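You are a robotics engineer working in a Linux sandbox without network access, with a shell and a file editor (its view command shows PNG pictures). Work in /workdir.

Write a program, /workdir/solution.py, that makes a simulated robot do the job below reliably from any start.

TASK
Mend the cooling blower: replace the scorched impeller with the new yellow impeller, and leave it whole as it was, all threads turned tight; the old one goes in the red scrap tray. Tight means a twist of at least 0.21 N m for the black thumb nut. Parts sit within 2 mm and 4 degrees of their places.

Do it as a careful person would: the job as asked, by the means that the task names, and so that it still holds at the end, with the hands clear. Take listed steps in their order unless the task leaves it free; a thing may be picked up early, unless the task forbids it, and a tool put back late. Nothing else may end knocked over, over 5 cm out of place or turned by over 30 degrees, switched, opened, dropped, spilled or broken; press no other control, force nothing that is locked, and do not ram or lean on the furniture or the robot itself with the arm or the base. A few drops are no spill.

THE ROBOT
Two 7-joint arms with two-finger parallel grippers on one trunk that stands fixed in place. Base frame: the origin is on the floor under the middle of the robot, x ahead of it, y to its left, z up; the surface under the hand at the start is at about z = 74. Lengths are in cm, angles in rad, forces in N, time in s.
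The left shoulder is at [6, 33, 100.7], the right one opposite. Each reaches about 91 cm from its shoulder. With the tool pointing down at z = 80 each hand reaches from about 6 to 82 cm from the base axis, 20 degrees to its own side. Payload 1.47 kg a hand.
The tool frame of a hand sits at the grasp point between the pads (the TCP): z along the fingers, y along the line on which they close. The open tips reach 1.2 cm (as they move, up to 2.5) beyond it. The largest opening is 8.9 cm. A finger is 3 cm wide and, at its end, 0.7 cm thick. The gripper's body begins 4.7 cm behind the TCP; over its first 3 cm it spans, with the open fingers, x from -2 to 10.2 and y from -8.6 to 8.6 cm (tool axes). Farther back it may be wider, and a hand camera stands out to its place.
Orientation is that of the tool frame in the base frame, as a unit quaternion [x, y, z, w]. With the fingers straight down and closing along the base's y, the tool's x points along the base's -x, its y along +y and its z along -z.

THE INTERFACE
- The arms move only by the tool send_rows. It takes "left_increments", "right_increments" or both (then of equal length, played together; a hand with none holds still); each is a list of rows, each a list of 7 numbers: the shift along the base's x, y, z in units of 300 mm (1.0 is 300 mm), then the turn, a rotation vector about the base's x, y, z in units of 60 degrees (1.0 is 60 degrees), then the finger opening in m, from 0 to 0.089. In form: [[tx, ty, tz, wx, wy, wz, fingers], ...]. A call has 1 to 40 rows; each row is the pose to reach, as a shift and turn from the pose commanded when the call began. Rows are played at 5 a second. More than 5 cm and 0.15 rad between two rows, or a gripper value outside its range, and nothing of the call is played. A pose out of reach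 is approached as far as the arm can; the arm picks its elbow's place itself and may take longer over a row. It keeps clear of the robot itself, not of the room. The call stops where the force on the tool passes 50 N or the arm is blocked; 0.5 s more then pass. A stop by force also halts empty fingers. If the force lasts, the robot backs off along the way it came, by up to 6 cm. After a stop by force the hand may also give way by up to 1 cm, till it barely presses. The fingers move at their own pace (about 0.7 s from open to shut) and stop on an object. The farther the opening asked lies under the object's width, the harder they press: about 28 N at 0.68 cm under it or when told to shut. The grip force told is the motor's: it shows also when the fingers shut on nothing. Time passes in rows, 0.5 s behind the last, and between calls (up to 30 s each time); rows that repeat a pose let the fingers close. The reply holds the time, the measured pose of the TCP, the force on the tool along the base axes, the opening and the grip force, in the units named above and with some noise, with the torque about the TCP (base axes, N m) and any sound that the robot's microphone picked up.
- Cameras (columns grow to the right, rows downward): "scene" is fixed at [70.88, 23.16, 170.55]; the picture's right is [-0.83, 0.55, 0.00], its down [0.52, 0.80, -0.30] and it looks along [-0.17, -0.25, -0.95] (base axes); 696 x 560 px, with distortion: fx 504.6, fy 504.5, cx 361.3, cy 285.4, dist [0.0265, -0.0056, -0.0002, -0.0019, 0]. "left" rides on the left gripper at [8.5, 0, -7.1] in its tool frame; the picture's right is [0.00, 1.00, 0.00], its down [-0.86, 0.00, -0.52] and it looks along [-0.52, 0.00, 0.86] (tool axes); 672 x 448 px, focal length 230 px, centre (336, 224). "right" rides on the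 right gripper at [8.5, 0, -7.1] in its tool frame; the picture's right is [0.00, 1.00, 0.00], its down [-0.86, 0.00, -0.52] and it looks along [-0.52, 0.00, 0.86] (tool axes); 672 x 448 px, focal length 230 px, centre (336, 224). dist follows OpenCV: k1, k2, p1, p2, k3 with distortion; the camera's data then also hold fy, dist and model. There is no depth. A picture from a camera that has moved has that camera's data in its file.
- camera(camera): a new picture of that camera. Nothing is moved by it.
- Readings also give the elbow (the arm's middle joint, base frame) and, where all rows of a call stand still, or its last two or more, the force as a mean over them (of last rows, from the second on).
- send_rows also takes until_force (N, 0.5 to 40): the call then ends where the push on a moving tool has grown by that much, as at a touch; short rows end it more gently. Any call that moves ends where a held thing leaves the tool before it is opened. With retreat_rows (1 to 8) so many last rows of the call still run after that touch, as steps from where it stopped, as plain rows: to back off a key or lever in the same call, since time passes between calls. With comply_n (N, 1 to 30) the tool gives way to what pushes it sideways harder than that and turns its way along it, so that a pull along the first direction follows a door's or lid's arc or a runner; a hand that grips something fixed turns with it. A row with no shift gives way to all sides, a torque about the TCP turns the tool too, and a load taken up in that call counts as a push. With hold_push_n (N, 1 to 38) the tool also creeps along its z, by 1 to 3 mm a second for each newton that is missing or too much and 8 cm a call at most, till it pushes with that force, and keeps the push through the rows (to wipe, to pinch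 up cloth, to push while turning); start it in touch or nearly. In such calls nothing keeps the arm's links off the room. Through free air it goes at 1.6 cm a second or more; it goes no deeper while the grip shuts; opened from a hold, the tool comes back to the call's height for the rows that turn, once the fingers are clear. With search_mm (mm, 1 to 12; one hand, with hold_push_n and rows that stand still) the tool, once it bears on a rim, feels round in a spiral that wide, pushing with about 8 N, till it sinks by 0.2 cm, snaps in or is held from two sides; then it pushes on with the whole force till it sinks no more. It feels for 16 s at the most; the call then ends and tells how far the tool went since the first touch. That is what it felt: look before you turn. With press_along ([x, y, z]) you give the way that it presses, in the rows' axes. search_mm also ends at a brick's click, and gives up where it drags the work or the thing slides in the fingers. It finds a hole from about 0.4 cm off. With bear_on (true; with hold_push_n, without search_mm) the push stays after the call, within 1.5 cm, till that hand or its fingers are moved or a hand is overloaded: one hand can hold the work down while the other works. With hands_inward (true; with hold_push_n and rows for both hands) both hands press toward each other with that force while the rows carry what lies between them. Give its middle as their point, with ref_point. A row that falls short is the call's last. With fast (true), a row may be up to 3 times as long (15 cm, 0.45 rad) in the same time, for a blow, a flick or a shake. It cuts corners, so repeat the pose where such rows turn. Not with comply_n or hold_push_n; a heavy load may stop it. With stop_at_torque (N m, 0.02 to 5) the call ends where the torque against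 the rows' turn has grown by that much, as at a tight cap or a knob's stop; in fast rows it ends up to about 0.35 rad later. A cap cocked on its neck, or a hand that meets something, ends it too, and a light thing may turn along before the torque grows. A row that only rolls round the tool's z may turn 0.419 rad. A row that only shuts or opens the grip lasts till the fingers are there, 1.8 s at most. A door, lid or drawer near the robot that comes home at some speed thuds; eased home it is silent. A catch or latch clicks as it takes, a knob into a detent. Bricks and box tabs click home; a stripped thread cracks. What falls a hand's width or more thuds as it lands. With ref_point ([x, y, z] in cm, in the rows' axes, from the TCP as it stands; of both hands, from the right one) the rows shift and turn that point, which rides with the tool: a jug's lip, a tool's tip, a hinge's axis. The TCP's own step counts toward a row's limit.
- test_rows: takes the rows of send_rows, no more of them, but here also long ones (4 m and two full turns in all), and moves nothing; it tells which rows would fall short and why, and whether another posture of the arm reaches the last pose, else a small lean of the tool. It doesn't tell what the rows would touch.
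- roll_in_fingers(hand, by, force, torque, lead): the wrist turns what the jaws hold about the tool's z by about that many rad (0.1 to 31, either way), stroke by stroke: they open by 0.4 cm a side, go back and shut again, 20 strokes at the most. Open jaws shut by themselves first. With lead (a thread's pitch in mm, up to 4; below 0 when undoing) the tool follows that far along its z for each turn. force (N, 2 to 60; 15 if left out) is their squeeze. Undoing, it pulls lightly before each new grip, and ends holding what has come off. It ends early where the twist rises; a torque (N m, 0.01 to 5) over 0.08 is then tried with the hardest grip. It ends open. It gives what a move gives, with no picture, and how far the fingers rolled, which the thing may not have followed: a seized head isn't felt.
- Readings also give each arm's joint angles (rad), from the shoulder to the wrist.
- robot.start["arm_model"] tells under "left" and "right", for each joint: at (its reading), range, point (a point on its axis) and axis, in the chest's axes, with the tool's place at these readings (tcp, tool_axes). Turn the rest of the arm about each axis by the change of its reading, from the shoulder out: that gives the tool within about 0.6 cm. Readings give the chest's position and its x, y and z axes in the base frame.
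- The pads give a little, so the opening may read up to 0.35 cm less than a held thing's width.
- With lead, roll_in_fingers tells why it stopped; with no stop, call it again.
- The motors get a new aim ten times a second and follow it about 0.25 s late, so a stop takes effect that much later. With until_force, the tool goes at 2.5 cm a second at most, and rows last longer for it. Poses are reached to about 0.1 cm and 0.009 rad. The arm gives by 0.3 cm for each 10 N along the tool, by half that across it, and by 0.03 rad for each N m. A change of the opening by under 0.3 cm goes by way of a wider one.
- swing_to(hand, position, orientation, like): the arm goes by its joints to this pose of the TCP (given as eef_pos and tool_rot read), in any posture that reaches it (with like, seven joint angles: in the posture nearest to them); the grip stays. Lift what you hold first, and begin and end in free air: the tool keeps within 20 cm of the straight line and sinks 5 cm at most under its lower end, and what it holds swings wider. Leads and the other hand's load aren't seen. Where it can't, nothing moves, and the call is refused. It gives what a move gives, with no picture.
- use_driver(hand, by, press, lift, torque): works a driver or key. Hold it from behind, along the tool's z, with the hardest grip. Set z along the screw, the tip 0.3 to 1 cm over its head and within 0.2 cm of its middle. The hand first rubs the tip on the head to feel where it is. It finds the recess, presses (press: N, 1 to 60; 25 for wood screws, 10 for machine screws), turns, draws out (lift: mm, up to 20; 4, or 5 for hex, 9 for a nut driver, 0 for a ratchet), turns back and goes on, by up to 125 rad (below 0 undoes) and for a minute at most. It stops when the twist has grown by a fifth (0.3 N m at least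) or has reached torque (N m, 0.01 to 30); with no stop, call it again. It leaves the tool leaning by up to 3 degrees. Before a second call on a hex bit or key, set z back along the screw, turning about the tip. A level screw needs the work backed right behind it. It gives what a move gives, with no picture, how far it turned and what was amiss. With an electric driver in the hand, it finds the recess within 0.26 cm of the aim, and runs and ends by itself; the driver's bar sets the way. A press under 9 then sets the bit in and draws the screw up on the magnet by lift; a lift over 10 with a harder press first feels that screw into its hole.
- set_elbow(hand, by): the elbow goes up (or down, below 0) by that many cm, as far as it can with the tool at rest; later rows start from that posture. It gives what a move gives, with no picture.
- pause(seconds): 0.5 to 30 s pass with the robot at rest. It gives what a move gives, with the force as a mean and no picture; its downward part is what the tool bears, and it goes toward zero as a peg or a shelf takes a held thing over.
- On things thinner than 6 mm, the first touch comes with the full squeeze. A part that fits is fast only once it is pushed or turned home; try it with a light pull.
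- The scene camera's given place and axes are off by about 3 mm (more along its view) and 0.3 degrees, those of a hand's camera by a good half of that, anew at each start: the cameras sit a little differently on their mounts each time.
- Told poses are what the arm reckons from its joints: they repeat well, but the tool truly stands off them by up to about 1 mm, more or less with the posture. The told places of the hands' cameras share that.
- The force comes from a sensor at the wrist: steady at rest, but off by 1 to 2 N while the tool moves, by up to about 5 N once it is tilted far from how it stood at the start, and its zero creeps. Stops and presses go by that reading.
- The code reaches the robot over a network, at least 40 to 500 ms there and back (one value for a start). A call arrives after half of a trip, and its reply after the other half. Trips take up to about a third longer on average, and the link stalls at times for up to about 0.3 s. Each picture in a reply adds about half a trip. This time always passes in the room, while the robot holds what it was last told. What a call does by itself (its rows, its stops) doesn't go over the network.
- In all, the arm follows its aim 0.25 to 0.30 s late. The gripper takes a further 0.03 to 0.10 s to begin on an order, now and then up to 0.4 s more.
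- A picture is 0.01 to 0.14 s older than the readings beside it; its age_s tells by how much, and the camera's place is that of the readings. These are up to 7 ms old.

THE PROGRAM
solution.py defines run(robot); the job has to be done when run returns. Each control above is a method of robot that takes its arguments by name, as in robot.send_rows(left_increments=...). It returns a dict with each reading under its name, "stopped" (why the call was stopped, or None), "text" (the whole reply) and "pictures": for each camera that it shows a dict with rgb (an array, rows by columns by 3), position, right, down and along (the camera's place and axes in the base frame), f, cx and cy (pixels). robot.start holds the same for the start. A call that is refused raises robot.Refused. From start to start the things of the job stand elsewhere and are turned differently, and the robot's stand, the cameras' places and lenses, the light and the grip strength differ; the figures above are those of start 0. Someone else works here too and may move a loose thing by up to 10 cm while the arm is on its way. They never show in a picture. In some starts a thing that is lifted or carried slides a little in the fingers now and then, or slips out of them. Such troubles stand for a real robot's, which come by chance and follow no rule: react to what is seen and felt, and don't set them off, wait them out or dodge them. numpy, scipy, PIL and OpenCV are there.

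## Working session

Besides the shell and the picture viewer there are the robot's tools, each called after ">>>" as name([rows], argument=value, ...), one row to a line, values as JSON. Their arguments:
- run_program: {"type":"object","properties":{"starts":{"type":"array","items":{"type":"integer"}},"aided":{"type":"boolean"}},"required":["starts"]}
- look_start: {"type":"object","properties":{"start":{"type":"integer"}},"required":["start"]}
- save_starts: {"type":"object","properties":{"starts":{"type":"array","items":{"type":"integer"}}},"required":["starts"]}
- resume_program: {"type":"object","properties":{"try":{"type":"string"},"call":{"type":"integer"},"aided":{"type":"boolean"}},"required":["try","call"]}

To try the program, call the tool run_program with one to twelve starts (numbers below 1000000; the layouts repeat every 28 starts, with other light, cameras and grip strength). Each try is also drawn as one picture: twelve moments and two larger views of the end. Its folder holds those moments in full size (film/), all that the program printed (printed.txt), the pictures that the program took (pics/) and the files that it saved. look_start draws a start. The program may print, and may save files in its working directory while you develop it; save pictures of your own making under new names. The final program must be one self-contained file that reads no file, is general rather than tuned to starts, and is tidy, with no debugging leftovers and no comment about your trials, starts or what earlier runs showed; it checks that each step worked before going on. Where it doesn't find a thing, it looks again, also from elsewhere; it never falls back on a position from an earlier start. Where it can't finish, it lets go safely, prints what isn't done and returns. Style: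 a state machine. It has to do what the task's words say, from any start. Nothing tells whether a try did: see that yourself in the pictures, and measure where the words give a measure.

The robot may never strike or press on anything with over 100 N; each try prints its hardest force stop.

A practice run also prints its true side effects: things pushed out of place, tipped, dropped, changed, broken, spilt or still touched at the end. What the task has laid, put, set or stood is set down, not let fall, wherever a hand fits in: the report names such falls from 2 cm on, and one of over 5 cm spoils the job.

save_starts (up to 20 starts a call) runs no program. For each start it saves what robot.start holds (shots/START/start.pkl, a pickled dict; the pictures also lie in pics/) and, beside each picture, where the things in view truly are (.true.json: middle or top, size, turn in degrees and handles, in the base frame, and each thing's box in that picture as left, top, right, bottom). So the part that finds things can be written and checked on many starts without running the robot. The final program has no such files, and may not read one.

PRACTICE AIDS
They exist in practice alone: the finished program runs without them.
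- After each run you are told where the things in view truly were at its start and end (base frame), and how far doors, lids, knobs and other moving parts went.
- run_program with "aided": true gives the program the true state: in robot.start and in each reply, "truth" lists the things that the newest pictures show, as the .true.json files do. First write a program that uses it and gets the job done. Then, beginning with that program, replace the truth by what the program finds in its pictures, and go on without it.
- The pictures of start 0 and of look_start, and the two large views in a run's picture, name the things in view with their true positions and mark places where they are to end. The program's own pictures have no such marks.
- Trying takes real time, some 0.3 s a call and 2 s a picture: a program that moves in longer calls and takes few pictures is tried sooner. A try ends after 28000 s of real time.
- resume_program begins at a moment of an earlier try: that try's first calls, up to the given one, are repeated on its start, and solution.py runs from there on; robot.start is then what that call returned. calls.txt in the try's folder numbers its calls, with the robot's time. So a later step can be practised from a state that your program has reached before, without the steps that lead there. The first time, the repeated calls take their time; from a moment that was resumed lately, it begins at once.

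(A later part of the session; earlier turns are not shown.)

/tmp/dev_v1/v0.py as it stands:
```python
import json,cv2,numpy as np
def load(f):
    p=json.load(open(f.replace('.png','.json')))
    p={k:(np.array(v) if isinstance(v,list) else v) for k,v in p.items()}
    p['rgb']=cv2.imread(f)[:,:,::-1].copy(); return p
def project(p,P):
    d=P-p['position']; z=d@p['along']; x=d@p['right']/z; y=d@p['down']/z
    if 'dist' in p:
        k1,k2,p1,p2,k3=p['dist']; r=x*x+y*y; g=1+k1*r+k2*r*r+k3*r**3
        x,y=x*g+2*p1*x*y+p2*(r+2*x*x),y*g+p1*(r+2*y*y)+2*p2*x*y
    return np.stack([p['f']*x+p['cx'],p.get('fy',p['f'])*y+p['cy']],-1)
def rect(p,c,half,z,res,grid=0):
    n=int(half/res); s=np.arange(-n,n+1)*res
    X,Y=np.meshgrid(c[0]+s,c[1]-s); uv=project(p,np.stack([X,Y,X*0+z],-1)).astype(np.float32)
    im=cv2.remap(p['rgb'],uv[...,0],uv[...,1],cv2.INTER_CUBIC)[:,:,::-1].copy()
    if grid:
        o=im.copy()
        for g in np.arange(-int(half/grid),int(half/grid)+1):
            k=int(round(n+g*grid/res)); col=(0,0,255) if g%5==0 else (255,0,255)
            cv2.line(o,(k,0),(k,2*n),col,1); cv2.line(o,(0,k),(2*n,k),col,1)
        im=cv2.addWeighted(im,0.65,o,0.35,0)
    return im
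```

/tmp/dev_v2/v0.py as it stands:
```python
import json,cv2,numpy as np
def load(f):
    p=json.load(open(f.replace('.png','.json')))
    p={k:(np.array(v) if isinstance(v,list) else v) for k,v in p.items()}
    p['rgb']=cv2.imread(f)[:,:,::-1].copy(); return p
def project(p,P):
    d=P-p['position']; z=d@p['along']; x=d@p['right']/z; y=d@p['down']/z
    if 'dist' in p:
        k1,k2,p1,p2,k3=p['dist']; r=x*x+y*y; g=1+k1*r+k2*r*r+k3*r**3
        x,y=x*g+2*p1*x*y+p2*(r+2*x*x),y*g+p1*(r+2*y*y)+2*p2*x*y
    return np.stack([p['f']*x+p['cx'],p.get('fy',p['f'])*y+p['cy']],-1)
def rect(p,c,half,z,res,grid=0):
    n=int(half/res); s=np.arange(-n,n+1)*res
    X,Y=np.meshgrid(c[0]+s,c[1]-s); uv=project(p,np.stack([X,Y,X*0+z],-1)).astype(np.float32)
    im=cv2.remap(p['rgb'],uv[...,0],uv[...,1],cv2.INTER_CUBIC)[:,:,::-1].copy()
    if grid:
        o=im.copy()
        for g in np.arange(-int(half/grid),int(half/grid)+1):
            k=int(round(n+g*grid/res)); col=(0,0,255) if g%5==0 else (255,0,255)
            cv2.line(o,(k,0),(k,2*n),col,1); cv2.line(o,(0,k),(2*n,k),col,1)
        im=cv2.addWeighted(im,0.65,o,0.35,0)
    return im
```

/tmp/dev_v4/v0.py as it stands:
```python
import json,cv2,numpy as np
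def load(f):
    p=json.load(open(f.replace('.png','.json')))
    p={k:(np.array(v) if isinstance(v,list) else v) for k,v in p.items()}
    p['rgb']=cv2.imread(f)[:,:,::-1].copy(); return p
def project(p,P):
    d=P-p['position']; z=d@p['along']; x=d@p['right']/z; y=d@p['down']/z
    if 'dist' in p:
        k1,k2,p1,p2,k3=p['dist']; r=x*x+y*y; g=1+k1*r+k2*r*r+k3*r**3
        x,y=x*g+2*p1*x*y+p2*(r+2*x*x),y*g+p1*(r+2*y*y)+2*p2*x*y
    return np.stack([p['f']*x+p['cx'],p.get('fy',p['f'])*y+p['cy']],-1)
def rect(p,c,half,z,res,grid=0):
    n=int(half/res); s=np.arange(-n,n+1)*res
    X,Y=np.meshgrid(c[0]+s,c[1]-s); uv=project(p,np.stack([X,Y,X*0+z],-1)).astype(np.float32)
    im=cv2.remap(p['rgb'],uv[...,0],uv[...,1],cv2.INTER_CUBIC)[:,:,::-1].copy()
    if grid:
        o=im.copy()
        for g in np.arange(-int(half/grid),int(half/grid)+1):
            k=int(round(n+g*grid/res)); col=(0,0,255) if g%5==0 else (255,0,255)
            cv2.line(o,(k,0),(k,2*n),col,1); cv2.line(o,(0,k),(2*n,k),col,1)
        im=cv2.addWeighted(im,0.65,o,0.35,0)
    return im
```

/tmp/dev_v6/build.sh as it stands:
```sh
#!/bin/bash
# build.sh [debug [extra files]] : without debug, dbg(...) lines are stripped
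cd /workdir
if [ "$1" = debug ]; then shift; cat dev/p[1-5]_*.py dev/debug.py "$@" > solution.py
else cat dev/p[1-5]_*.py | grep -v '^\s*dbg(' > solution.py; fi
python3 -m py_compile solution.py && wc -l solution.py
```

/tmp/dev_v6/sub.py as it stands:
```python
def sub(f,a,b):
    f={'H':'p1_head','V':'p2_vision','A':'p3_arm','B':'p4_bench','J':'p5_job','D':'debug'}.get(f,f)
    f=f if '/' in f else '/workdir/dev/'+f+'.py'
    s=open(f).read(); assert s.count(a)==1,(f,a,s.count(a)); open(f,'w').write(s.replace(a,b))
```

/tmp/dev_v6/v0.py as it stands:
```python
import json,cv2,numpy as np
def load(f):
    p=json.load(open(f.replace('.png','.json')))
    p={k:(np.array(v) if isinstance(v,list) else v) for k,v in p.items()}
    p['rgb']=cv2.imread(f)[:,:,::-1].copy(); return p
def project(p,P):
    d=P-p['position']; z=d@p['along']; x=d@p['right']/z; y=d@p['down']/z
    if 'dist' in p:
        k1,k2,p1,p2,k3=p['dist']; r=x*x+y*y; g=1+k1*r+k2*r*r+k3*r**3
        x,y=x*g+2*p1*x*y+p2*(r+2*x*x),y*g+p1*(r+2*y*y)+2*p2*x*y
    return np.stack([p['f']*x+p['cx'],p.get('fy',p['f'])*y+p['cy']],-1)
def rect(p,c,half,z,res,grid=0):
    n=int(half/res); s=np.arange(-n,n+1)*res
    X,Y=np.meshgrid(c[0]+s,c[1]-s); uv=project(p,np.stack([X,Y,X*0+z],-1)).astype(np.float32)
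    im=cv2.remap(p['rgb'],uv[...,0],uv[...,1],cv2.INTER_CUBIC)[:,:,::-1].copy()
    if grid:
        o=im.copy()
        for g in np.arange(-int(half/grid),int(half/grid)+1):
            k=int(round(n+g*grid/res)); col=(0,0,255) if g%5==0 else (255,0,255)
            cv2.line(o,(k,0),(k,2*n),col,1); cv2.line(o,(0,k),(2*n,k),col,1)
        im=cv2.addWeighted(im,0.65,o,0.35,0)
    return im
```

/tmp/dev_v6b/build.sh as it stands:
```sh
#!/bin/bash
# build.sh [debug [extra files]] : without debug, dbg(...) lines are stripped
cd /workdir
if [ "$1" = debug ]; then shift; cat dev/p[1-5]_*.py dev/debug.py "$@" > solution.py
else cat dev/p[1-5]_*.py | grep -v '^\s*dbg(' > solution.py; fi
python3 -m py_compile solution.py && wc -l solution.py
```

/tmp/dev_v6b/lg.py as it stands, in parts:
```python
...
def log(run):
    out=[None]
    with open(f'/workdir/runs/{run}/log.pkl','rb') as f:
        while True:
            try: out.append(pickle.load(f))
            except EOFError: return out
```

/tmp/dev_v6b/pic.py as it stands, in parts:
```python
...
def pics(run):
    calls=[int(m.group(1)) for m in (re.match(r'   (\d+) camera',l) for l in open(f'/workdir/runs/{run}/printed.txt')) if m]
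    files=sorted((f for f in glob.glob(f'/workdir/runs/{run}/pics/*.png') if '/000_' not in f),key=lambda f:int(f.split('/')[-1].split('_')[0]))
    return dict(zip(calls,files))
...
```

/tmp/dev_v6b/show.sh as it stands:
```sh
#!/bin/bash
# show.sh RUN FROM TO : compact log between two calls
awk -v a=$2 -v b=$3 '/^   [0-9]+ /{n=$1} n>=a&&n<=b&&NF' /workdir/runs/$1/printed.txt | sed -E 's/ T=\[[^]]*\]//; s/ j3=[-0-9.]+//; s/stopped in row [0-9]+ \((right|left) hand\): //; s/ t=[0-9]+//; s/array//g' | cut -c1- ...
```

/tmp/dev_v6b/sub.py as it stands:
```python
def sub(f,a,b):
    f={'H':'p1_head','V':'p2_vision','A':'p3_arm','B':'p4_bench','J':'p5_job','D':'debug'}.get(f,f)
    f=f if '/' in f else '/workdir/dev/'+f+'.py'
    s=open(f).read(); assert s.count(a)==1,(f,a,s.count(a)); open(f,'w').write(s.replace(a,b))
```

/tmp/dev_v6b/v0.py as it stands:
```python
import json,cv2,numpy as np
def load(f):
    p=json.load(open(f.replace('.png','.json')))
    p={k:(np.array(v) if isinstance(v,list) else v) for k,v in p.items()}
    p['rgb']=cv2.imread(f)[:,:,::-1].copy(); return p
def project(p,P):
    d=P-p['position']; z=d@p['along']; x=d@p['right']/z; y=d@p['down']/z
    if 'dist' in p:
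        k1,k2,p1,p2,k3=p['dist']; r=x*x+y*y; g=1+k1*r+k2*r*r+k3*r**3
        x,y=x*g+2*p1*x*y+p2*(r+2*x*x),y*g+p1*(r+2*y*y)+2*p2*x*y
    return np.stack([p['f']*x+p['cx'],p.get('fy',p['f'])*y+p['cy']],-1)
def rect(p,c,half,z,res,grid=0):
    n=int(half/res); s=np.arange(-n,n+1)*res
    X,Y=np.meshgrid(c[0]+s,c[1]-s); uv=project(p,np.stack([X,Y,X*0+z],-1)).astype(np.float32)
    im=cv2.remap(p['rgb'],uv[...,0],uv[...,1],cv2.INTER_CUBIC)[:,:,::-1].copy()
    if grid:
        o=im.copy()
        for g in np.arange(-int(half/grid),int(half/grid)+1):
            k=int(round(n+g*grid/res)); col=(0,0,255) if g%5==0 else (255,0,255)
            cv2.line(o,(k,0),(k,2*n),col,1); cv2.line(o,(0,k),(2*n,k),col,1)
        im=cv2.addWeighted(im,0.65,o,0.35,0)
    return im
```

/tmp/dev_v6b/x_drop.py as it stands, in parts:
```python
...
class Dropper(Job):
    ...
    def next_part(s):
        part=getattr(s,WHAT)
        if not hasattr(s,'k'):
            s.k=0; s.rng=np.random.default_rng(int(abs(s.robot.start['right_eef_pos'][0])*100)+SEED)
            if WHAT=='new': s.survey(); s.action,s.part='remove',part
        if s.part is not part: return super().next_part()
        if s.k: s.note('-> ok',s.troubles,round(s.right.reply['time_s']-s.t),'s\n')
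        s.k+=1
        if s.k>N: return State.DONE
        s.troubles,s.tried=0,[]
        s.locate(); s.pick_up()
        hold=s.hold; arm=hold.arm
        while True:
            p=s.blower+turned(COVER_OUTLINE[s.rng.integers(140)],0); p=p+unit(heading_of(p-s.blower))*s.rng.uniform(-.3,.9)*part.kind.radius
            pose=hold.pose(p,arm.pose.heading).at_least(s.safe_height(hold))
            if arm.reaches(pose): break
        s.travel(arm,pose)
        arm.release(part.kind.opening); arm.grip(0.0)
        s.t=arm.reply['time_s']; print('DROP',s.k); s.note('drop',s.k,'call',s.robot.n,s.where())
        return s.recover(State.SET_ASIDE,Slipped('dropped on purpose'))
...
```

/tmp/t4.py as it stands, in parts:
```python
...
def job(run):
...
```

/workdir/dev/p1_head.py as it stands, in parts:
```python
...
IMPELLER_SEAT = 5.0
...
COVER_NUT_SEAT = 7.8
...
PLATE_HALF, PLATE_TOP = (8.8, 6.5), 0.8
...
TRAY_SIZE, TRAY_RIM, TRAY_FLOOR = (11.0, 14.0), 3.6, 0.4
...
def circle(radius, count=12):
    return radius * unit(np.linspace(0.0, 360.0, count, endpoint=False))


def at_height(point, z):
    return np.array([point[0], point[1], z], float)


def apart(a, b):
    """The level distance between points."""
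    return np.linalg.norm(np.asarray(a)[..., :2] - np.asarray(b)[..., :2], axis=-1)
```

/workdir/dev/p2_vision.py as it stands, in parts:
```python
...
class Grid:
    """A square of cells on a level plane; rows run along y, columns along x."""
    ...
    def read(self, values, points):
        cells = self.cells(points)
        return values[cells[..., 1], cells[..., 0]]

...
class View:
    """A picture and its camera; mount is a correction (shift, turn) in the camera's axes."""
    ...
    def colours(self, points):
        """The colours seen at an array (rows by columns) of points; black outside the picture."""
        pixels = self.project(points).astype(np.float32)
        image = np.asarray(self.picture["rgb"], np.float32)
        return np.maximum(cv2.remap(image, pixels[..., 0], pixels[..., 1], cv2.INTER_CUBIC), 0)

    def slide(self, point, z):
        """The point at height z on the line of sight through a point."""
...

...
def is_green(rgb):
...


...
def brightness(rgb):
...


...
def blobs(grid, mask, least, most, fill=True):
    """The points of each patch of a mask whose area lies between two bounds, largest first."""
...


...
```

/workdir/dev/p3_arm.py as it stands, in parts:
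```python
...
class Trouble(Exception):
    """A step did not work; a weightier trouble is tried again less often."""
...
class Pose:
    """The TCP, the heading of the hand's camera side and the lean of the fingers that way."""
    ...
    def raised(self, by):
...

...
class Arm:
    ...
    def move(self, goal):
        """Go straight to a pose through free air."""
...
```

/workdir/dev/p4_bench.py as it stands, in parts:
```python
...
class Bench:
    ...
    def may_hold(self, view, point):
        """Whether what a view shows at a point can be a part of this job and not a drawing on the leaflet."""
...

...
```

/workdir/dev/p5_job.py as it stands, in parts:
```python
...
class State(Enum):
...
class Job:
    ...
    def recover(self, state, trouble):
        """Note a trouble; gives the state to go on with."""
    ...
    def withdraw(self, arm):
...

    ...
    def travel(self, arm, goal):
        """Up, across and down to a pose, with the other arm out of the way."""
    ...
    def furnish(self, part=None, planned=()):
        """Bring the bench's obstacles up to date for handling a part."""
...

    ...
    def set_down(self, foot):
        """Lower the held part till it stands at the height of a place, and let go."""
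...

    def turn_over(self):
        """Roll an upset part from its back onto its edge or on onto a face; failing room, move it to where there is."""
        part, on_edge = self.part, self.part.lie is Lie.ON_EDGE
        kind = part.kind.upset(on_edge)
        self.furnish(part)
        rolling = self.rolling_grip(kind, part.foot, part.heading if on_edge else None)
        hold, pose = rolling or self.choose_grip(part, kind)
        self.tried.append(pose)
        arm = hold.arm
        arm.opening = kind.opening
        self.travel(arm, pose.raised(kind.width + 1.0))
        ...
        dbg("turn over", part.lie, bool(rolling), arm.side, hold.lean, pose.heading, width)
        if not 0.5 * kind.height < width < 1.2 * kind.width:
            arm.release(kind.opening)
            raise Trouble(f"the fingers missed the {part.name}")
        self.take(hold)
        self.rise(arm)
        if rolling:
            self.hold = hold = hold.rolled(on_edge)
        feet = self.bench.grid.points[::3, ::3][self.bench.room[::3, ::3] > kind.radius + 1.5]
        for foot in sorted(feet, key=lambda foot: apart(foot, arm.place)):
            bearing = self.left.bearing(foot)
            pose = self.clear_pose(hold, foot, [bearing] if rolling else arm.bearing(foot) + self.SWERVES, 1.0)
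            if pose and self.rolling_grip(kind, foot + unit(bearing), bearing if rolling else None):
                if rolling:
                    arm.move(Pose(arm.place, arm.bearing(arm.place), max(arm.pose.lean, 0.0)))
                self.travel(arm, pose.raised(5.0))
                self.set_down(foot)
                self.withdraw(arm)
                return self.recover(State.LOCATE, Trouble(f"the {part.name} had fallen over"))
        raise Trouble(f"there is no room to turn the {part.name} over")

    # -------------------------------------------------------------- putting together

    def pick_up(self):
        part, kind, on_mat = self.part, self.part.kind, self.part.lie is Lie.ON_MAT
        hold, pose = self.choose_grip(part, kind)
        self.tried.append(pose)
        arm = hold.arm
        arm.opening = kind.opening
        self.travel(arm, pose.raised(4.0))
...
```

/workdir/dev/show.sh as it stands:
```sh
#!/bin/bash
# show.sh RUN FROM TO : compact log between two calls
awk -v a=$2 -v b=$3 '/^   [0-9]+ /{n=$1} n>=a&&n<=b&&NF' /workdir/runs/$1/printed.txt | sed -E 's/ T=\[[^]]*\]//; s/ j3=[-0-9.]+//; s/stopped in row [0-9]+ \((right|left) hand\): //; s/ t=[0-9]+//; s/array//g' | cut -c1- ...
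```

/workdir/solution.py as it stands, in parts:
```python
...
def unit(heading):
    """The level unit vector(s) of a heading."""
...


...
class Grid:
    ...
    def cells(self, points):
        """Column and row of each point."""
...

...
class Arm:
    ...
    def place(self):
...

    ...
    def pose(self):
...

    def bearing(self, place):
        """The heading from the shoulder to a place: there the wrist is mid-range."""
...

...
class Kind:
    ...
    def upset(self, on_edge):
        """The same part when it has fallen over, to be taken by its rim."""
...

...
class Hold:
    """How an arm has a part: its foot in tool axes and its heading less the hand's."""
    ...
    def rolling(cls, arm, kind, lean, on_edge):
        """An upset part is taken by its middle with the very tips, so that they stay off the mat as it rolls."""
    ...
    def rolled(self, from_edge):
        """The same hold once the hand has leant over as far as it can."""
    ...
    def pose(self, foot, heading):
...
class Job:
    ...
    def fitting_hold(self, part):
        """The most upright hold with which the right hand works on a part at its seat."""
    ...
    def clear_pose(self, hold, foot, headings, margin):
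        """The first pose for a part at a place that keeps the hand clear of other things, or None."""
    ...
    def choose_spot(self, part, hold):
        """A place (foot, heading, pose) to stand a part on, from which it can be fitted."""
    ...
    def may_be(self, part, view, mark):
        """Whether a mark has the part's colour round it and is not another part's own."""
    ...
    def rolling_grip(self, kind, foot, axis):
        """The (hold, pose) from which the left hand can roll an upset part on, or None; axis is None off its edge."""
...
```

View /tmp/m.png

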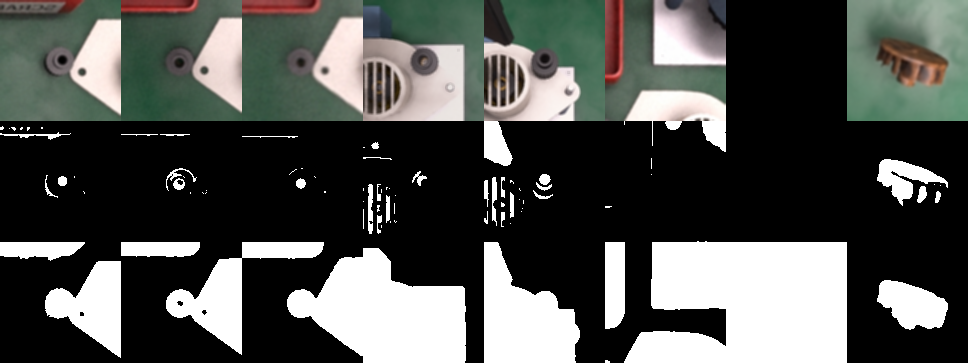

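```bash
cd /workdir; cat > /tmp/t13.py <<'EOF'
import sys; sys.path.insert(0,'/tmp')
from t4 import *
import glob, solution
from multiprocessing import Pool
def is_grey(rgb): return (np.ptp(rgb, axis=-1) < 8 + 0.25 * brightness(rgb)) & ~is_green(rgb)
def discs(view,radius,near,within):
    grid = Grid(near, within + radius, 0.1)
    rgb = cv2.blur(view.colours(grid.points), (3, 3)); g=is_grey(rgb); b=brightness(rgb)
    for name,mask in [(l,g&(b<l)) for l in (70,100,140)]+[(0,~is_green(rgb))]:
        for points in blobs(grid, mask, radius ** 2, 4.8 * radius ** 2, fill=False):
            middle, sides, angle = cv2.minAreaRect(points[:, :2].astype(np.float32))
            if 1.7 < max(sides) / radius < 2.5:
                yield at_height(middle, near[2]),name,len(points)*.01/((sides[0]+.1)*(sides[1]+.1)),min(sides)/max(sides),max(sides)/radius
def one(d):
    cv2.setNumThreads(1)
    r=d.split('/')[1]; j,_=job(r); P=pics(r); L=log(r); out=[]; seen={}
    for k in sorted(P):
        cam=list(L[k][2]['pictures'].values())[0]; pos=np.array(cam['position'])
        if not 22<pos[2]-74<27 or cam['along'][2]>-.9: continue
        T=L[k][2]['truth']; nuts=[t for t in T if 'thumb' in t['name']]
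        up=[t for t in nuts if t['tilt']>30 and apart(t['centre'],pos)<9]
        key=(tuple((pos/2).round()),str([t['centre'] for t in nuts]))
        if key in seen: continue
        seen[key]=1
        cov=[t for t in T if t['name']=='blower cover']
        if cov:
            j.cover.fitted=cov[0]['centre'][2]>80; j.cover.foot=at_height(cov[0]['centre'],74); j.cover.heading=cov[0]['yaw']-180
        j.near_nut.fitted=j.far_nut.fitted=j.shaft_nut.fitted=False
        j.furnish(); v=View(load(P[k])); g=j.bench.grid; c=[]
        for floor in (0.0, TRAY_FLOOR, PLATE_TOP, IMPELLER_SEAT, COVER_NUT_SEAT):
            for m,*f in discs(v,1.4,at_height(pos,74+floor+1.05),14):
                if np.abs(g.read(j.bench.known,m+np.vstack([circle(.5,6),[0,0,0]]))-floor).min()<.45 and j.bench.may_hold(v,m):
                    hit=[t for t in nuts if apart(v.slide(m,t['centre'][2]+.3),t['centre'])<.8]
                    c.append((('up' if hit[0] in up else 'other') if hit else 'false',*f,floor,abs(g.read(j.bench.known,m)-floor)<.45,(m-j.blower).round(1).tolist()))
        out.append((r,k,[(t['centre'],t['tilt']) for t in up],c))
    return out
if __name__=='__main__':
    with Pool(8) as p: R=sum(p.map(one,sorted(glob.glob('runs/02[12]_start*'))),[])
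    pickle.dump(R,open('/tmp/discs.pkl','wb'))
EOF
nproc; time python3 /tmp/t13.py; cat > /tmp/t14.py <<'EOF'
import pickle,numpy as np
R=pickle.load(open('/tmp/discs.pkl','rb')); U=[x for x in R if x[2]]
print(len(R),len(U))
for names in ((70,0),(70,100,0),(70,100,140,0),(100,0),(100,140,0)):
  for fill in (0,.65,.72):
    for strict in (True,False):
      ok=lambda c:c[1] in names and c[2]>fill and (c[6] or not strict)
      print(names,fill,strict,'hit',sum(any(c[0]=='up' and ok(c) for c in x[3]) for x in U),'false pics',sum(any(c[0]=='false' and ok(c) for c in x[3]) for x in R))
for l in ('up','false'): print(l,np.percentile([c[2:5] for x in R for c in x[3] if c[0]==l],[2,10,50,90,98],axis=0).T.round(2).tolist())
from collections import Counter
print(Counter((c[5],tuple(np.round(np.array(c[7][:2])/2)*2).__repr__().replace('np.float64','')) for x in R for c in x[3] if c[0]=='false' and c[2]>.65).most_common(14))
EOF
python3 /tmp/t14.py
```

```text
2
625 115
(70, 0) 0 True hit 78 false pics 207
(70, 0) 0 False hit 84 false pics 258
(70, 0) 0.65 True hit 74 false pics 122
(70, 0) 0.65 False hit 78 false pics 153
(70, 0) 0.72 True hit 60 false pics 82
(70, 0) 0.72 False hit 61 false pics 101
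(70, 100, 0) 0 True hit 90 false pics 300
(70, 100, 0) 0 False hit 93 false pics 361
(70, 100, 0) 0.65 True hit 87 false pics 169
(70, 100, 0) 0.65 False hit 90 false pics 213
(70, 100, 0) 0.72 True hit 71 false pics 108
(70, 100, 0) 0.72 False hit 72 false pics 134
(70, 100, 140, 0) 0 True hit 94 false pics 360
(70, 100, 140, 0) 0 False hit 97 false pics 423
(70, 100, 140, 0) 0.65 True hit 91 false pics 216
(70, 100, 140, 0) 0.65 False hit 94 false pics 266
(70, 100, 140, 0) 0.72 True hit 75 false pics 133
(70, 100, 140, 0) 0.72 False hit 76 false pics 163
(100, 0) 0 True hit 80 false pics 249
(100, 0) 0 False hit 83 false pics 297
(100, 0) 0.65 True hit 78 false pics 134
(100, 0) 0.65 False hit 80 false pics 163
(100, 0) 0.72 True hit 69 false pics 78
(100, 0) 0.72 False hit 70 false pics 97
(100, 140, 0) 0 True hit 84 false pics 325
(100, 140, 0) 0 False hit 87 false pics 385
(100, 140, 0) 0.65 True hit 82 false pics 187
(100, 140, 0) 0.65 False hit 84 false pics 231
(100, 140, 0) 0.72 True hit 73 false pics 105
(100, 140, 0) 0.72 False hit 74 false pics 131
up [[0.6, 0.67, 0.75, 0.79, 0.8], [0.57, 0.61, 0.91, 1.0, 1.0], [1.72, 1.82, 1.92, 2.07, 2.27]]
false [[0.46, 0.51, 0.64, 0.8, 0.91], [0.21, 0.31, 0.52, 0.85, 0.97], [1.71, 1.81, 2.1, 2.42, 2.47]]
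[((7.8, '((-4.0), (-4.0))'), 40), ((7.8, '((-2.0), (-4.0))'), 36), ((0.0, '((-20.0), (2.0))'), 27), ((0.4, '((-18.0), (2.0))'), 24), ((0.8, '((-18.0), (2.0))'), 21), ((0.0, '((-18.0), (2.0))'), 19), ((0.4, '((-20.0), (2.0))'), 18), ((0.4, '((-0.0), (-8.0))'), 15), ((0.0, '((-2.0), (20.0))'), 12), ((0.4, '((-2.0), (20.0))'), 12), ((0.4, '((2.0), (-6.0))'), 11), ((0.0, '((-28.0), (10.0))'), 11), ((0.4, '((-28.0), (10.0))'), 11), ((0.4, '((-2.0), (6.0))'), 10)]
real	1m7.614s
user	2m9.308s
sys	0m2.211s
```

```bash
cd /workdir; cat > /tmp/t14.py <<'EOF'
import pickle,numpy as np
R=pickle.load(open('/tmp/discs.pkl','rb')); U=[x for x in R if x[2]]
print(len(R),len(U))
shape=lambda c:.6<c[2]<.83 and c[3]*c[4]*1.4>1.45 and c[4]<2.3
for names in ((70,0),(70,100,0),(70,100,140,0)):
    for strict in (True,False):
      ok=lambda c:c[1] in names and shape(c) and (c[6] or not strict)
      print(names,strict,'hit',sum(any(c[0]=='up' and ok(c) for c in x[3]) for x in U),'false pics',sum(any(c[0]=='false' and ok(c) for c in x[3]) for x in R))
from collections import Counter
print(Counter((c[5],c[1],tuple(int(round(v/2)*2) for v in c[7][:2])) for x in R for c in x[3] if c[0]=='false' and shape(c)).most_common(20))
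print([(x[0][-3:],x[1],x[2]) for x in U if not any(c[0]=='up' and shape(c) for c in x[3])])
EOF
python3 /tmp/t14.py
```

```text
625 115
(70, 0) True hit 73 false pics 60
(70, 0) False hit 79 false pics 75
(70, 100, 0) True hit 85 false pics 92
(70, 100, 0) False hit 89 false pics 108
(70, 100, 140, 0) True hit 89 false pics 128
(70, 100, 140, 0) False hit 93 false pics 148
[((7.8, 70, (-4, -4)), 15), ((0.4, 140, (8, 0)), 10), ((7.8, 100, (-2, -4)), 8), ((7.8, 100, (-4, -4)), 8), ((7.8, 140, (-6, 0)), 7), ((0.4, 100, (0, -8)), 6), ((0.4, 100, (8, 0)), 6), ((0.0, 70, (0, -8)), 5), ((0.4, 70, (0, -8)), 5), ((7.8, 140, (-2, -4)), 5), ((0.8, 140, (8, 0)), 5), ((0.0, 100, (0, -8)), 4), ((7.8, 140, (-4, -4)), 4), ((7.8, 100, (-6, 2)), 4), ((7.8, 70, (-2, -4)), 4), ((7.8, 140, (6, 0)), 4), ((7.8, 140, (6, 2)), 4), ((0.8, 100, (8, 0)), 4), ((7.8, 70, (-4, -2)), 3), ((0.4, 140, (-14, 10)), 3)]
[('100', 269, [([63.1, -8.2, 82.3], 58)]), ('100', 273, [([63.1, -8.2, 82.3], 58)]), ('100', 275, [([63.1, -8.2, 82.3], 58)]), ('100', 286, [([63.1, -8.2, 82.3], 58)]), ('100', 288, [([63.1, -8.2, 82.3], 58)]), ('100', 296, [([63.1, -8.2, 82.3], 58)]), ('100', 298, [([63.1, -8.2, 82.3], 58)]), ('100', 302, [([63.1, -8.2, 82.3], 58)]), ('100', 310, [([63.1, -8.2, 82.3], 58)]), ('106', 452, [([59.0, -6.9, 79.9], 32)]), ('106', 467, [([59.0, -6.9, 79.9], 32)]), ('106', 592, [([59.0, -6.9, 79.9], 32)]), ('109', 503, [([57.7, -10.8, 80.2], 90)]), ('109', 507, [([57.7, -10.8, 80.2], 90)]), ('111', 868, [([60.8, 10.0, 75.4], 90)]), ('111', 870, [([60.8, 10.0, 75.4], 90)]), ('111', 872, [([60.8, 10.0, 75.4], 90)]), ('111', 894, [([61.4, 11.4, 74.7], 180)]), ('111', 898, [([61.4, 11.4, 74.7], 180)]), ('111', 918, [([61.5, 11.3, 75.4], 90)]), ('111', 920, [([61.5, 11.3, 75.4], 90)]), ('115', 640, [([65.6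, -5.6, 82.6], 180)])]
```

```bash
cd /workdir; cat > /tmp/v7c.py <<'EOF'
import sys; sys.path.insert(0,'/workdir/dev')
from sub import sub
sub('V','''    return (brightness(rgb) < 70) & (np.ptp''','''    """Black, also where glare has turned it grey."""
    return (brightness(rgb) < 105) & (np.ptp''')
sub('V','''    for mask in (tint(rgb), ~is_green(rgb)):''','''    for mask in (tint(rgb), tint(rgb) & (brightness(rgb) < 70), ~is_green(rgb)):''')
sub('V','''            if 1.7 < max(sides) / radius < 2.5:
''','''            filled = len(points) / np.prod(np.array(sides) / grid.step + 1)
            if 1.7 < max(sides) / radius < 2.3 and min(sides) > 1.45 and 0.55 < filled < 0.85:
''')
sub('J','''                if abs(grid.read(self.bench.known, middle) - floor) < 0.45 and self.may_be(part, view, middle):
                    found.append((at_height(middle, self.blower[2] + grid.read(self.bench.known, middle)), axis))
''','''                borne = np.abs(grid.read(self.bench.known, middle + circle(0.5)) - floor).min() < 0.2
                if borne and self.may_be(part, view, middle) and self.tries_at(middle) < 4:
                    found.append((at_height(middle, self.blower[2] + floor), axis))
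''')
sub('J','''    def choose_grip(self, part, kind):''','''    def tries_at(self, place):
        """How often a hand has reached for the part at a place."""
        return sum(apart(place, pose.place) < 3.0 for pose in self.tried)

    def choose_grip(self, part, kind):''')
sub('J','not any(apart(pose.place, old.place) < 3.0 for old in self.tried[:-1])','self.tries_at(pose.place) < 2')
EOF
python3 /tmp/v7c.py; dev/build.sh debug; cat > /tmp/t15.py <<'EOF'
import sys; sys.path.insert(0,'/tmp')
from t4 import *
import solution; solution.dbg=lambda *a:None
ims=[]
for r in ('022_start105','022_start100','022_start103','022_start111','022_start101','022_start151'):
    j,_=job(r); j.action='remove'
    for p in (j.near_nut,j.far_nut,j.cover,j.shaft_nut):
        j.part=p; p.foot,p.heading,_=j.choose_spot(p,j.fitting_hold(p)); p.fitted=False
    j.old.fitted=False; j.part=p=j.new; j.furnish(p); kind=p.kind.upset(False)
    hold=Hold.rolling(j.left,kind,-19.,False).rolled(False); g=j.bench.grid
    im=cv2.applyColorMap(np.uint8(np.clip(np.sqrt(j.bench.heights[...,0]/27)*255,0,255)),cv2.COLORMAP_JET); im[~j.bench.top]=0
    n=[0,0,0,0]
    for foot in g.points[::3,::3][j.bench.room[::3,::3]>kind.radius+1.5]:
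        b=j.left.bearing(foot); a=bool(j.clear_pose(hold,foot,[b],1.0)); c=bool(j.rolling_grip(kind,foot+unit(b),b))
        n[a+2*c]+=1; cv2.circle(im,tuple(g.cells(foot).tolist()),1,[(90,90,90),(0,255,255),(255,0,255),(255,255,255)][a+2*c],-1)
    print(r,n,hold.pose(j.blower,0.).place-j.blower); ims.append(cv2.resize(im[40:200,30:230],None,fx=1.6,fy=1.6))
cv2.imwrite('/tmp/m.png',np.vstack([np.hstack(ims[:3]),np.hstack(ims[3:])]))
EOF
python3 /tmp/t15.py; dev/show.sh 022_start105 456 500 150 | grep -E '#|LOCATE|truth yel' | head -12
```

```text
1684 solution.py
022_start105 [242, 88, 1, 9] [-1.371  0.     3.94 ]
022_start100 [179, 123, 10, 16] [-1.371  0.     3.94 ]
022_start103 [277, 129, 23, 22] [-1.371  0.     3.94 ]
022_start111 [225, 94, 9, 42] [-1.371  0.     3.94 ]
022_start101 [57, 109, 52, 40] [-1.371  0.     3.94 ]
022_start151 [229, 62, 20, 24] [-1.371  0.     3.94 ]
      truth yellow impeller (74.2, 1.0, 75.6) 50.0 180
   # ranged yellow impeller (([74.226,  0.89 , 74.01 ]), 0.0) [74.249  0.981 73.833]
   # turn over Lie.UPSIDE_DOWN False right 18.0 26.46 6.75
  LOCATE: there is no room to turn the yellow impeller over
      truth yellow impeller (80.9, -21.1, 75.6) 48.0 180
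   # ranged yellow impeller (([ 80.941, -21.153,  74.01 ]), 0.0) [ 80.948 -21.144  74.022]
   # turn over Lie.UPSIDE_DOWN False right 18.0 8.977 6.75
  LOCATE: there is no room to turn the yellow impeller over
      truth yellow impeller (80.9, -21.0, 75.6) 48.0 180
   # ranged yellow impeller (([ 80.921, -21.121,  74.01 ]), 0.0) [ 80.961 -21.113  73.832]
   # turn over Lie.UPSIDE_DOWN False right 18.0 8.998 6.75
```

View /tmp/m.png

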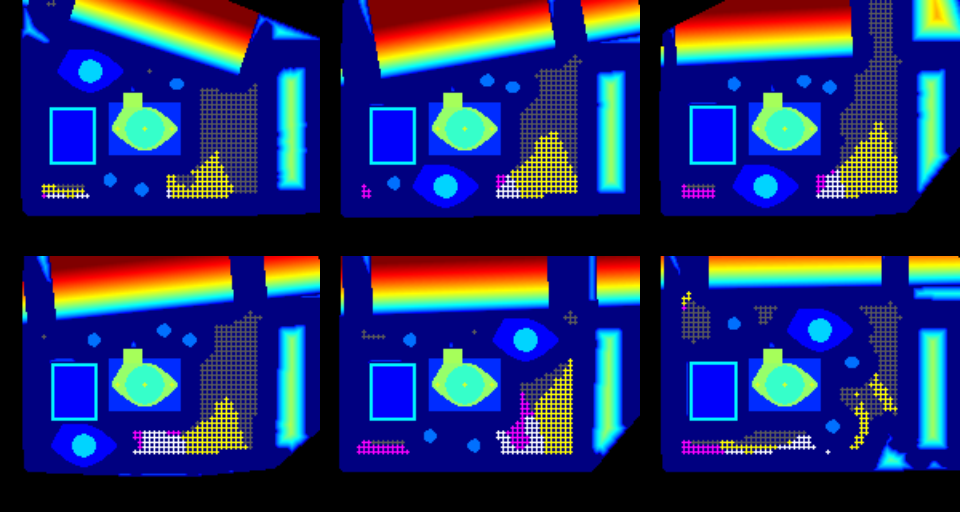

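```bash
cd /workdir; cat > /tmp/v7d.py <<'EOF'
import sys; sys.path.insert(0,'/workdir/dev')
from sub import sub
a=open('/workdir/dev/p5_job.py').read()
sub('J',a[a.index('        feet = self.bench.grid.points[::3, ::3]'):a.index('    # -------------------------------------------------------------- putting together')],'''        foot, pose = self.turning_spot(hold, bool(rolling))
        if rolling:
            arm.move(Pose(arm.place, arm.bearing(arm.place), max(arm.pose.lean, 0.0)))
        self.travel(arm, pose.raised(5.0))
        self.set_down(foot)
        self.withdraw(arm)
        return self.recover(State.LOCATE, Trouble(f"the {part.name} had fallen over"))

''')
sub('J','''    def turn_over(self):
        """Roll an upset part from its back onto its edge or on onto a face; failing room, move it to where there is."""
''','''    def turning_spot(self, hold, rolled):
        """A place (foot, pose) to stand an upset part on: if possible, one where it can be rolled further."""
        bench, arm, kind = self.bench, hold.arm, hold.kind
        feet = bench.grid.points[::3, ::3][bench.room[::3, ::3] > kind.radius + 0.6]
        cost = apart(feet, arm.place) + 30.0 * np.maximum(kind.radius + 1.8 - bench.grid.read(bench.room, feet), 0)
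        for anywhere, foot in product((False, True), feet[np.argsort(cost)]):
            bearing = self.left.bearing(foot)
            pose = self.clear_pose(hold, foot, [bearing] if rolled else arm.bearing(foot) + self.SWERVES, 1.0)
            if pose and (anywhere or self.rolling_grip(kind, foot + unit(bearing), bearing if rolled else None)):
                return foot, pose
        raise Trouble(f"there is no room to turn the {self.part.name} over")

    def turn_over(self):
        """Roll an upset part from its back to its edge or on to a face; failing room, move it to where there is."""
''')
EOF
python3 /tmp/v7d.py; sed -i "s/^WHAT,N=.*/WHAT,N='new',4/" dev/x_drop.py; sed -i "s/s.troubles,s.tried=0,\[\]/s.troubles,s.tried,s.lifts=0,[],0; s.left.wary=s.right.wary=False/" dev/x_drop.py; dev/build.sh debug dev/x_drop.py
```

```text
1726 solution.py
```

>>> run_program(starts=[100,101,103,105,106,111,115,151], aided=true)

```text
start 100: the program ran to its end; ended at 963 s after 422 calls; force stops 0; side effects: new impeller on the floor; picture: runs/023_start100/film.png
truly, at the start (base frame, cm): yellow impeller middle [76.6, -7.6, 75.6], turned 138.0 degrees; blower cover middle [61.5, -8.1, 82.9], turned 180.0 degrees; black thumb nut middle [61.5, -8.0, 82.9], turned 180.0 degrees; black thumb nut middle [68.3, -8.0, 82.5], turned 180.0 degrees; black thumb nut middle [54.7, -8.0, 82.5], turned 180.0 degrees; scorched impeller middle [61.5, -8.0, 80.6], turned 180.0 degrees; scrap tray top [43.8, -6.5, 74.4], turned 180.0 degrees; leaflet middle [60.4, -33.7, 87.3], turned 170.0 degrees; red scrap tray middle [43.8, -6.5, 75.8], turned 180.0 degrees
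truly, at the end (base frame, cm): yellow impeller middle [339.7, 128.3, 1.6], turned 153.0 degrees; blower cover middle [61.5, -8.1, 82.9], turned 180.0 degrees; black thumb nut middle [61.5, -8.0, 82.9], turned 180.0 degrees; black thumb nut middle [68.3, -8.0, 82.5], turned 180.0 degrees; black thumb nut middle [54.7, -8.0, 82.5], turned -180.0 degrees; scorched impeller middle [61.5, -8.0, 80.6], turned 180.0 degrees; scrap tray top [43.8, -6.5, 74.4], turned 180.0 degrees; leaflet middle [60.4, -33.7, 87.3], turned 170.0 degrees; red scrap tray middle [43.8, -6.5, 75.8], turned 180.0 degrees

start 101: the program ran to its end; ended at 872 s after 246 calls; force stops 0; side effects: none; picture: runs/023_start101/film.png
truly, at the start (base frame, cm): yellow impeller middle [70.1, 3.4, 75.6], turned 19.0 degrees; blower cover middle [56.5, -3.0, 82.9], turned 180.0 degrees; black thumb nut middle [56.5, -3.0, 82.9], turned -180.0 degrees; black thumb nut middle [63.3, -3.0, 82.5], turned -180.0 degrees; black thumb nut middle [49.7, -3.0, 82.5], turned -180.0 degrees; scorched impeller middle [56.5, -3.0, 80.6], turned -180.0 degrees; scrap tray top [38.8, -1.5, 74.4], turned 180.0 degrees; leaflet middle [55.6, -31.1, 87.3], turned 177.0 degrees; red scrap tray middle [38.8, -1.5, 75.8], turned 180.0 degrees
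truly, at the end (base frame, cm): yellow impeller middle [39.1, 0.6, 77.8], turned -134.0 degrees; blower cover middle [56.5, -3.0, 82.9], turned 180.0 degrees; black thumb nut middle [56.5, -3.0, 82.9], turned -180.0 degrees; black thumb nut middle [63.3, -3.0, 82.5], turned 179.0 degrees; black thumb nut middle [49.7, -3.0, 82.5], turned -180.0 degrees; scorched impeller middle [56.5, -3.0, 80.6], turned -180.0 degrees; scrap tray top [38.8, -1.5, 74.4], turned 180.0 degrees; leaflet middle [55.6, -31.1, 87.3], turned 177.0 degrees; red scrap tray middle [38.8, -1.5, 75.8], turned 180.0 degrees

start 103: the program ran to its end; ended at 1196 s after 350 calls; force stops 0; side effects: none; picture: runs/023_start103/film.png
truly, at the start (base frame, cm): yellow impeller middle [74.2, 2.9, 75.6], turned 18.0 degrees; blower cover middle [61.5, -3.0, 82.9], turned 180.0 degrees; black thumb nut middle [61.5, -3.0, 82.9], turned -180.0 degrees; black thumb nut middle [68.3, -3.0, 82.5], turned -180.0 degrees; black thumb nut middle [54.7, -3.0, 82.5], turned -180.0 degrees; scorched impeller middle [61.5, -3.0, 80.6], turned -180.0 degrees; scrap tray top [43.8, -1.5, 74.4], turned 180.0 degrees; leaflet middle [56.1, -28.7, 87.3], turned 177.0 degrees; red scrap tray middle [43.8, -1.5, 75.8], turned 180.0 degrees
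truly, at the end (base frame, cm): yellow impeller middle [51.5, 12.5, 75.6], turned 36.0 degrees; blower cover middle [61.5, -3.0, 82.9], turned -180.0 degrees; black thumb nut middle [61.5, -3.0, 82.9], turned -180.0 degrees; black thumb nut middle [68.3, -3.0, 82.5], turned -180.0 degrees; black thumb nut middle [54.7, -3.0, 82.5], turned -180.0 degrees; scorched impeller middle [61.5, -3.0, 80.6], turned -180.0 degrees; scrap tray top [43.8, -1.5, 74.4], turned 180.0 degrees; leaflet middle [56.1, -28.7, 87.3], turned 177.0 degrees; red scrap tray middle [43.8, -1.5, 75.8], turned 180.0 degrees

start 105: the program ran to its end; ended at 630 s after 257 calls; force stops 0; side effects: none; picture: runs/023_start105/film.png
truly, at the start (base frame, cm): yellow impeller middle [73.9, -0.6, 75.6], turned -145.0 degrees; blower cover middle [66.5, -13.1, 82.9], turned 180.0 degrees; black thumb nut middle [66.5, -13.0, 82.9], turned 180.0 degrees; black thumb nut middle [73.3, -13.0, 82.5], turned 180.0 degrees; black thumb nut middle [59.7, -13.0, 82.5], turned 180.0 degrees; scorched impeller middle [66.5, -13.0, 80.6], turned 180.0 degrees; scrap tray top [48.8, -11.5, 74.4], turned 180.0 degrees; red scrap tray middle [48.8, -11.5, 75.8], turned 180.0 degrees
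truly, at the end (base frame, cm): yellow impeller middle [71.7, -24.8, 77.3], turned -25.0 degrees; blower cover middle [66.5, -13.1, 82.9], turned 180.0 degrees; black thumb nut middle [66.5, -13.0, 82.9], turned 180.0 degrees; black thumb nut middle [73.3, -13.0, 82.5], turned 180.0 degrees; black thumb nut middle [59.7, -13.0, 82.5], turned 180.0 degrees; scorched impeller middle [66.5, -13.0, 80.6], turned 180.0 degrees; scrap tray top [48.8, -11.5, 74.4], turned 180.0 degrees; red scrap tray middle [48.8, -11.5, 75.8], turned 180.0 degrees; leaflet middle [71.6, -41.4, 87.3], turned -162.0 degrees

start 106: the program ran to its end; ended at 1018 s after 256 calls; force stops 0; side effects: none; picture: runs/023_start106/film.png
truly, at the start (base frame, cm): yellow impeller middle [83.4, -8.1, 75.6], turned 20.0 degrees; blower cover middle [61.5, -3.0, 82.9], turned 180.0 degrees; black thumb nut middle [61.5, -3.0, 82.9], turned -180.0 degrees; black thumb nut middle [68.3, -3.0, 82.5], turned -180.0 degrees; black thumb nut middle [54.7, -3.0, 82.5], turned -180.0 degrees; scorched impeller middle [61.5, -3.0, 80.6], turned -180.0 degrees; scrap tray top [43.8, -1.5, 74.4], turned 180.0 degrees; red scrap tray middle [43.8, -1.5, 75.8], turned 180.0 degrees; leaflet middle [56.4, -34.7, 87.3], turned -179.0 degrees
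truly, at the end (base frame, cm): yellow impeller middle [42.7, 1.2, 76.0], turned -57.0 degrees; blower cover middle [61.5, -3.0, 82.9], turned -180.0 degrees; black thumb nut middle [61.5, -3.0, 82.9], turned -180.0 degrees; black thumb nut middle [68.3, -3.0, 82.5], turned -180.0 degrees; black thumb nut middle [54.7, -3.0, 82.5], turned 180.0 degrees; scorched impeller middle [61.5, -3.0, 80.6], turned -180.0 degrees; scrap tray top [43.6, -1.4, 74.4], turned -179.0 degrees; leaflet middle [56.4, -34.7, 87.3], turned -179.0 degrees; red scrap tray middle [43.6, -1.4, 75.8], turned -179.0 degrees

start 111: the program ran to its end; ended at 1080 s after 364 calls; force stops 0; side effects: new impeller on the floor; picture: runs/023_start111/film.png
truly, at the start (base frame, cm): yellow impeller middle [63.1, 9.1, 75.6], turned -124.0 degrees; blower cover middle [66.5, -3.0, 82.9], turned 180.0 degrees; black thumb nut middle [66.5, -3.0, 82.9], turned -180.0 degrees; black thumb nut middle [73.3, -3.0, 82.5], turned -180.0 degrees; black thumb nut middle [59.7, -3.0, 82.5], turned -180.0 degrees; scorched impeller middle [66.5, -3.0, 80.6], turned -180.0 degrees; scrap tray top [48.8, -1.5, 74.4], turned 180.0 degrees; leaflet middle [65.5, -30.0, 87.3], turned 174.0 degrees; red scrap tray middle [48.8, -1.5, 75.8], turned 180.0 degrees
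truly, at the end (base frame, cm): yellow impeller middle [57.6, 16.3, 1.6], turned -64.0 degrees; blower cover middle [66.5, -3.0, 82.9], turned 180.0 degrees; black thumb nut middle [66.5, -3.0, 82.9], turned -180.0 degrees; black thumb nut middle [73.3, -3.0, 82.5], turned -180.0 degrees; black thumb nut middle [59.7, -3.0, 82.5], turned -180.0 degrees; scorched impeller middle [66.5, -3.0, 80.6], turned -180.0 degrees; scrap tray top [48.8, -1.5, 74.4], turned 180.0 degrees; leaflet middle [65.5, -30.0, 87.3], turned 174.0 degrees; red scrap tray middle [48.8, -1.5, 75.8], turned 180.0 degrees

start 115: the program ran to its end; ended at 858 s after 218 calls; force stops 0; side effects: none; picture: runs/023_start115/film.png
truly, at the start (base frame, cm): yellow impeller middle [74.0, -6.3, 75.6], turned 34.0 degrees; blower cover middle [61.5, -3.1, 82.9], turned 180.0 degrees; black thumb nut middle [61.5, -3.0, 82.9], turned 180.0 degrees; black thumb nut middle [68.3, -3.0, 82.5], turned 180.0 degrees; black thumb nut middle [54.7, -3.0, 82.5], turned 180.0 degrees; scorched impeller middle [61.5, -3.0, 80.6], turned 180.0 degrees; scrap tray top [43.8, -1.5, 74.4], turned 180.0 degrees; red scrap tray middle [43.8, -1.5, 75.8], turned 180.0 degrees; leaflet middle [63.2, -33.8, 87.3], turned -170.0 degrees
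truly, at the end (base frame, cm): yellow impeller middle [43.1, -0.1, 77.8], turned 42.0 degrees; blower cover middle [61.5, -3.1, 82.9], turned 180.0 degrees; black thumb nut middle [61.5, -3.0, 82.9], turned 180.0 degrees; black thumb nut middle [68.3, -3.0, 82.5], turned 180.0 degrees; black thumb nut middle [54.7, -3.0, 82.5], turned 180.0 degrees; scorched impeller middle [61.5, -3.0, 80.6], turned 180.0 degrees; scrap tray top [43.8, -1.5, 74.4], turned 180.0 degrees; leaflet middle [63.2, -33.8, 87.3], turned -170.0 degrees; red scrap tray middle [43.8, -1.5, 75.8], turned 180.0 degrees

start 151: the program ran to its end; ended at 1470 s after 588 calls; force stops 0; side effects: new impeller on the floor; picture: runs/023_start151/film.png
truly, at the start (base frame, cm): yellow impeller middle [51.8, -0.6, 75.6], turned 107.0 degrees; blower cover middle [56.5, -13.1, 82.9], turned 180.0 degrees; black thumb nut middle [56.5, -13.0, 82.9], turned 180.0 degrees; black thumb nut middle [63.3, -13.0, 82.5], turned 180.0 degrees; black thumb nut middle [49.7, -13.0, 82.5], turned 180.0 degrees; scorched impeller middle [56.5, -13.0, 80.6], turned 180.0 degrees; scrap tray top [38.8, -11.5, 74.4], turned 180.0 degrees; red scrap tray middle [38.8, -11.5, 75.8], turned 180.0 degrees; leaflet middle [58.4, -46.5, 87.3], turned 180.0 degrees
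truly, at the end (base frame, cm): yellow impeller middle [-5.5, -30.4, 1.6], turned 87.0 degrees; blower cover middle [56.5, -13.1, 82.9], turned 180.0 degrees; black thumb nut middle [56.5, -13.0, 82.9], turned 180.0 degrees; black thumb nut middle [63.3, -13.0, 82.5], turned 180.0 degrees; black thumb nut middle [49.7, -13.0, 82.5], turned -180.0 degrees; scorched impeller middle [56.5, -13.0, 80.6], turned 180.0 degrees; scrap tray top [38.8, -11.5, 74.4], turned 180.0 degrees; red scrap tray middle [38.8, -11.5, 75.8], turned 180.0 degrees; leaflet middle [58.4, -46.5, 87.3], turned 180.0 degrees
```

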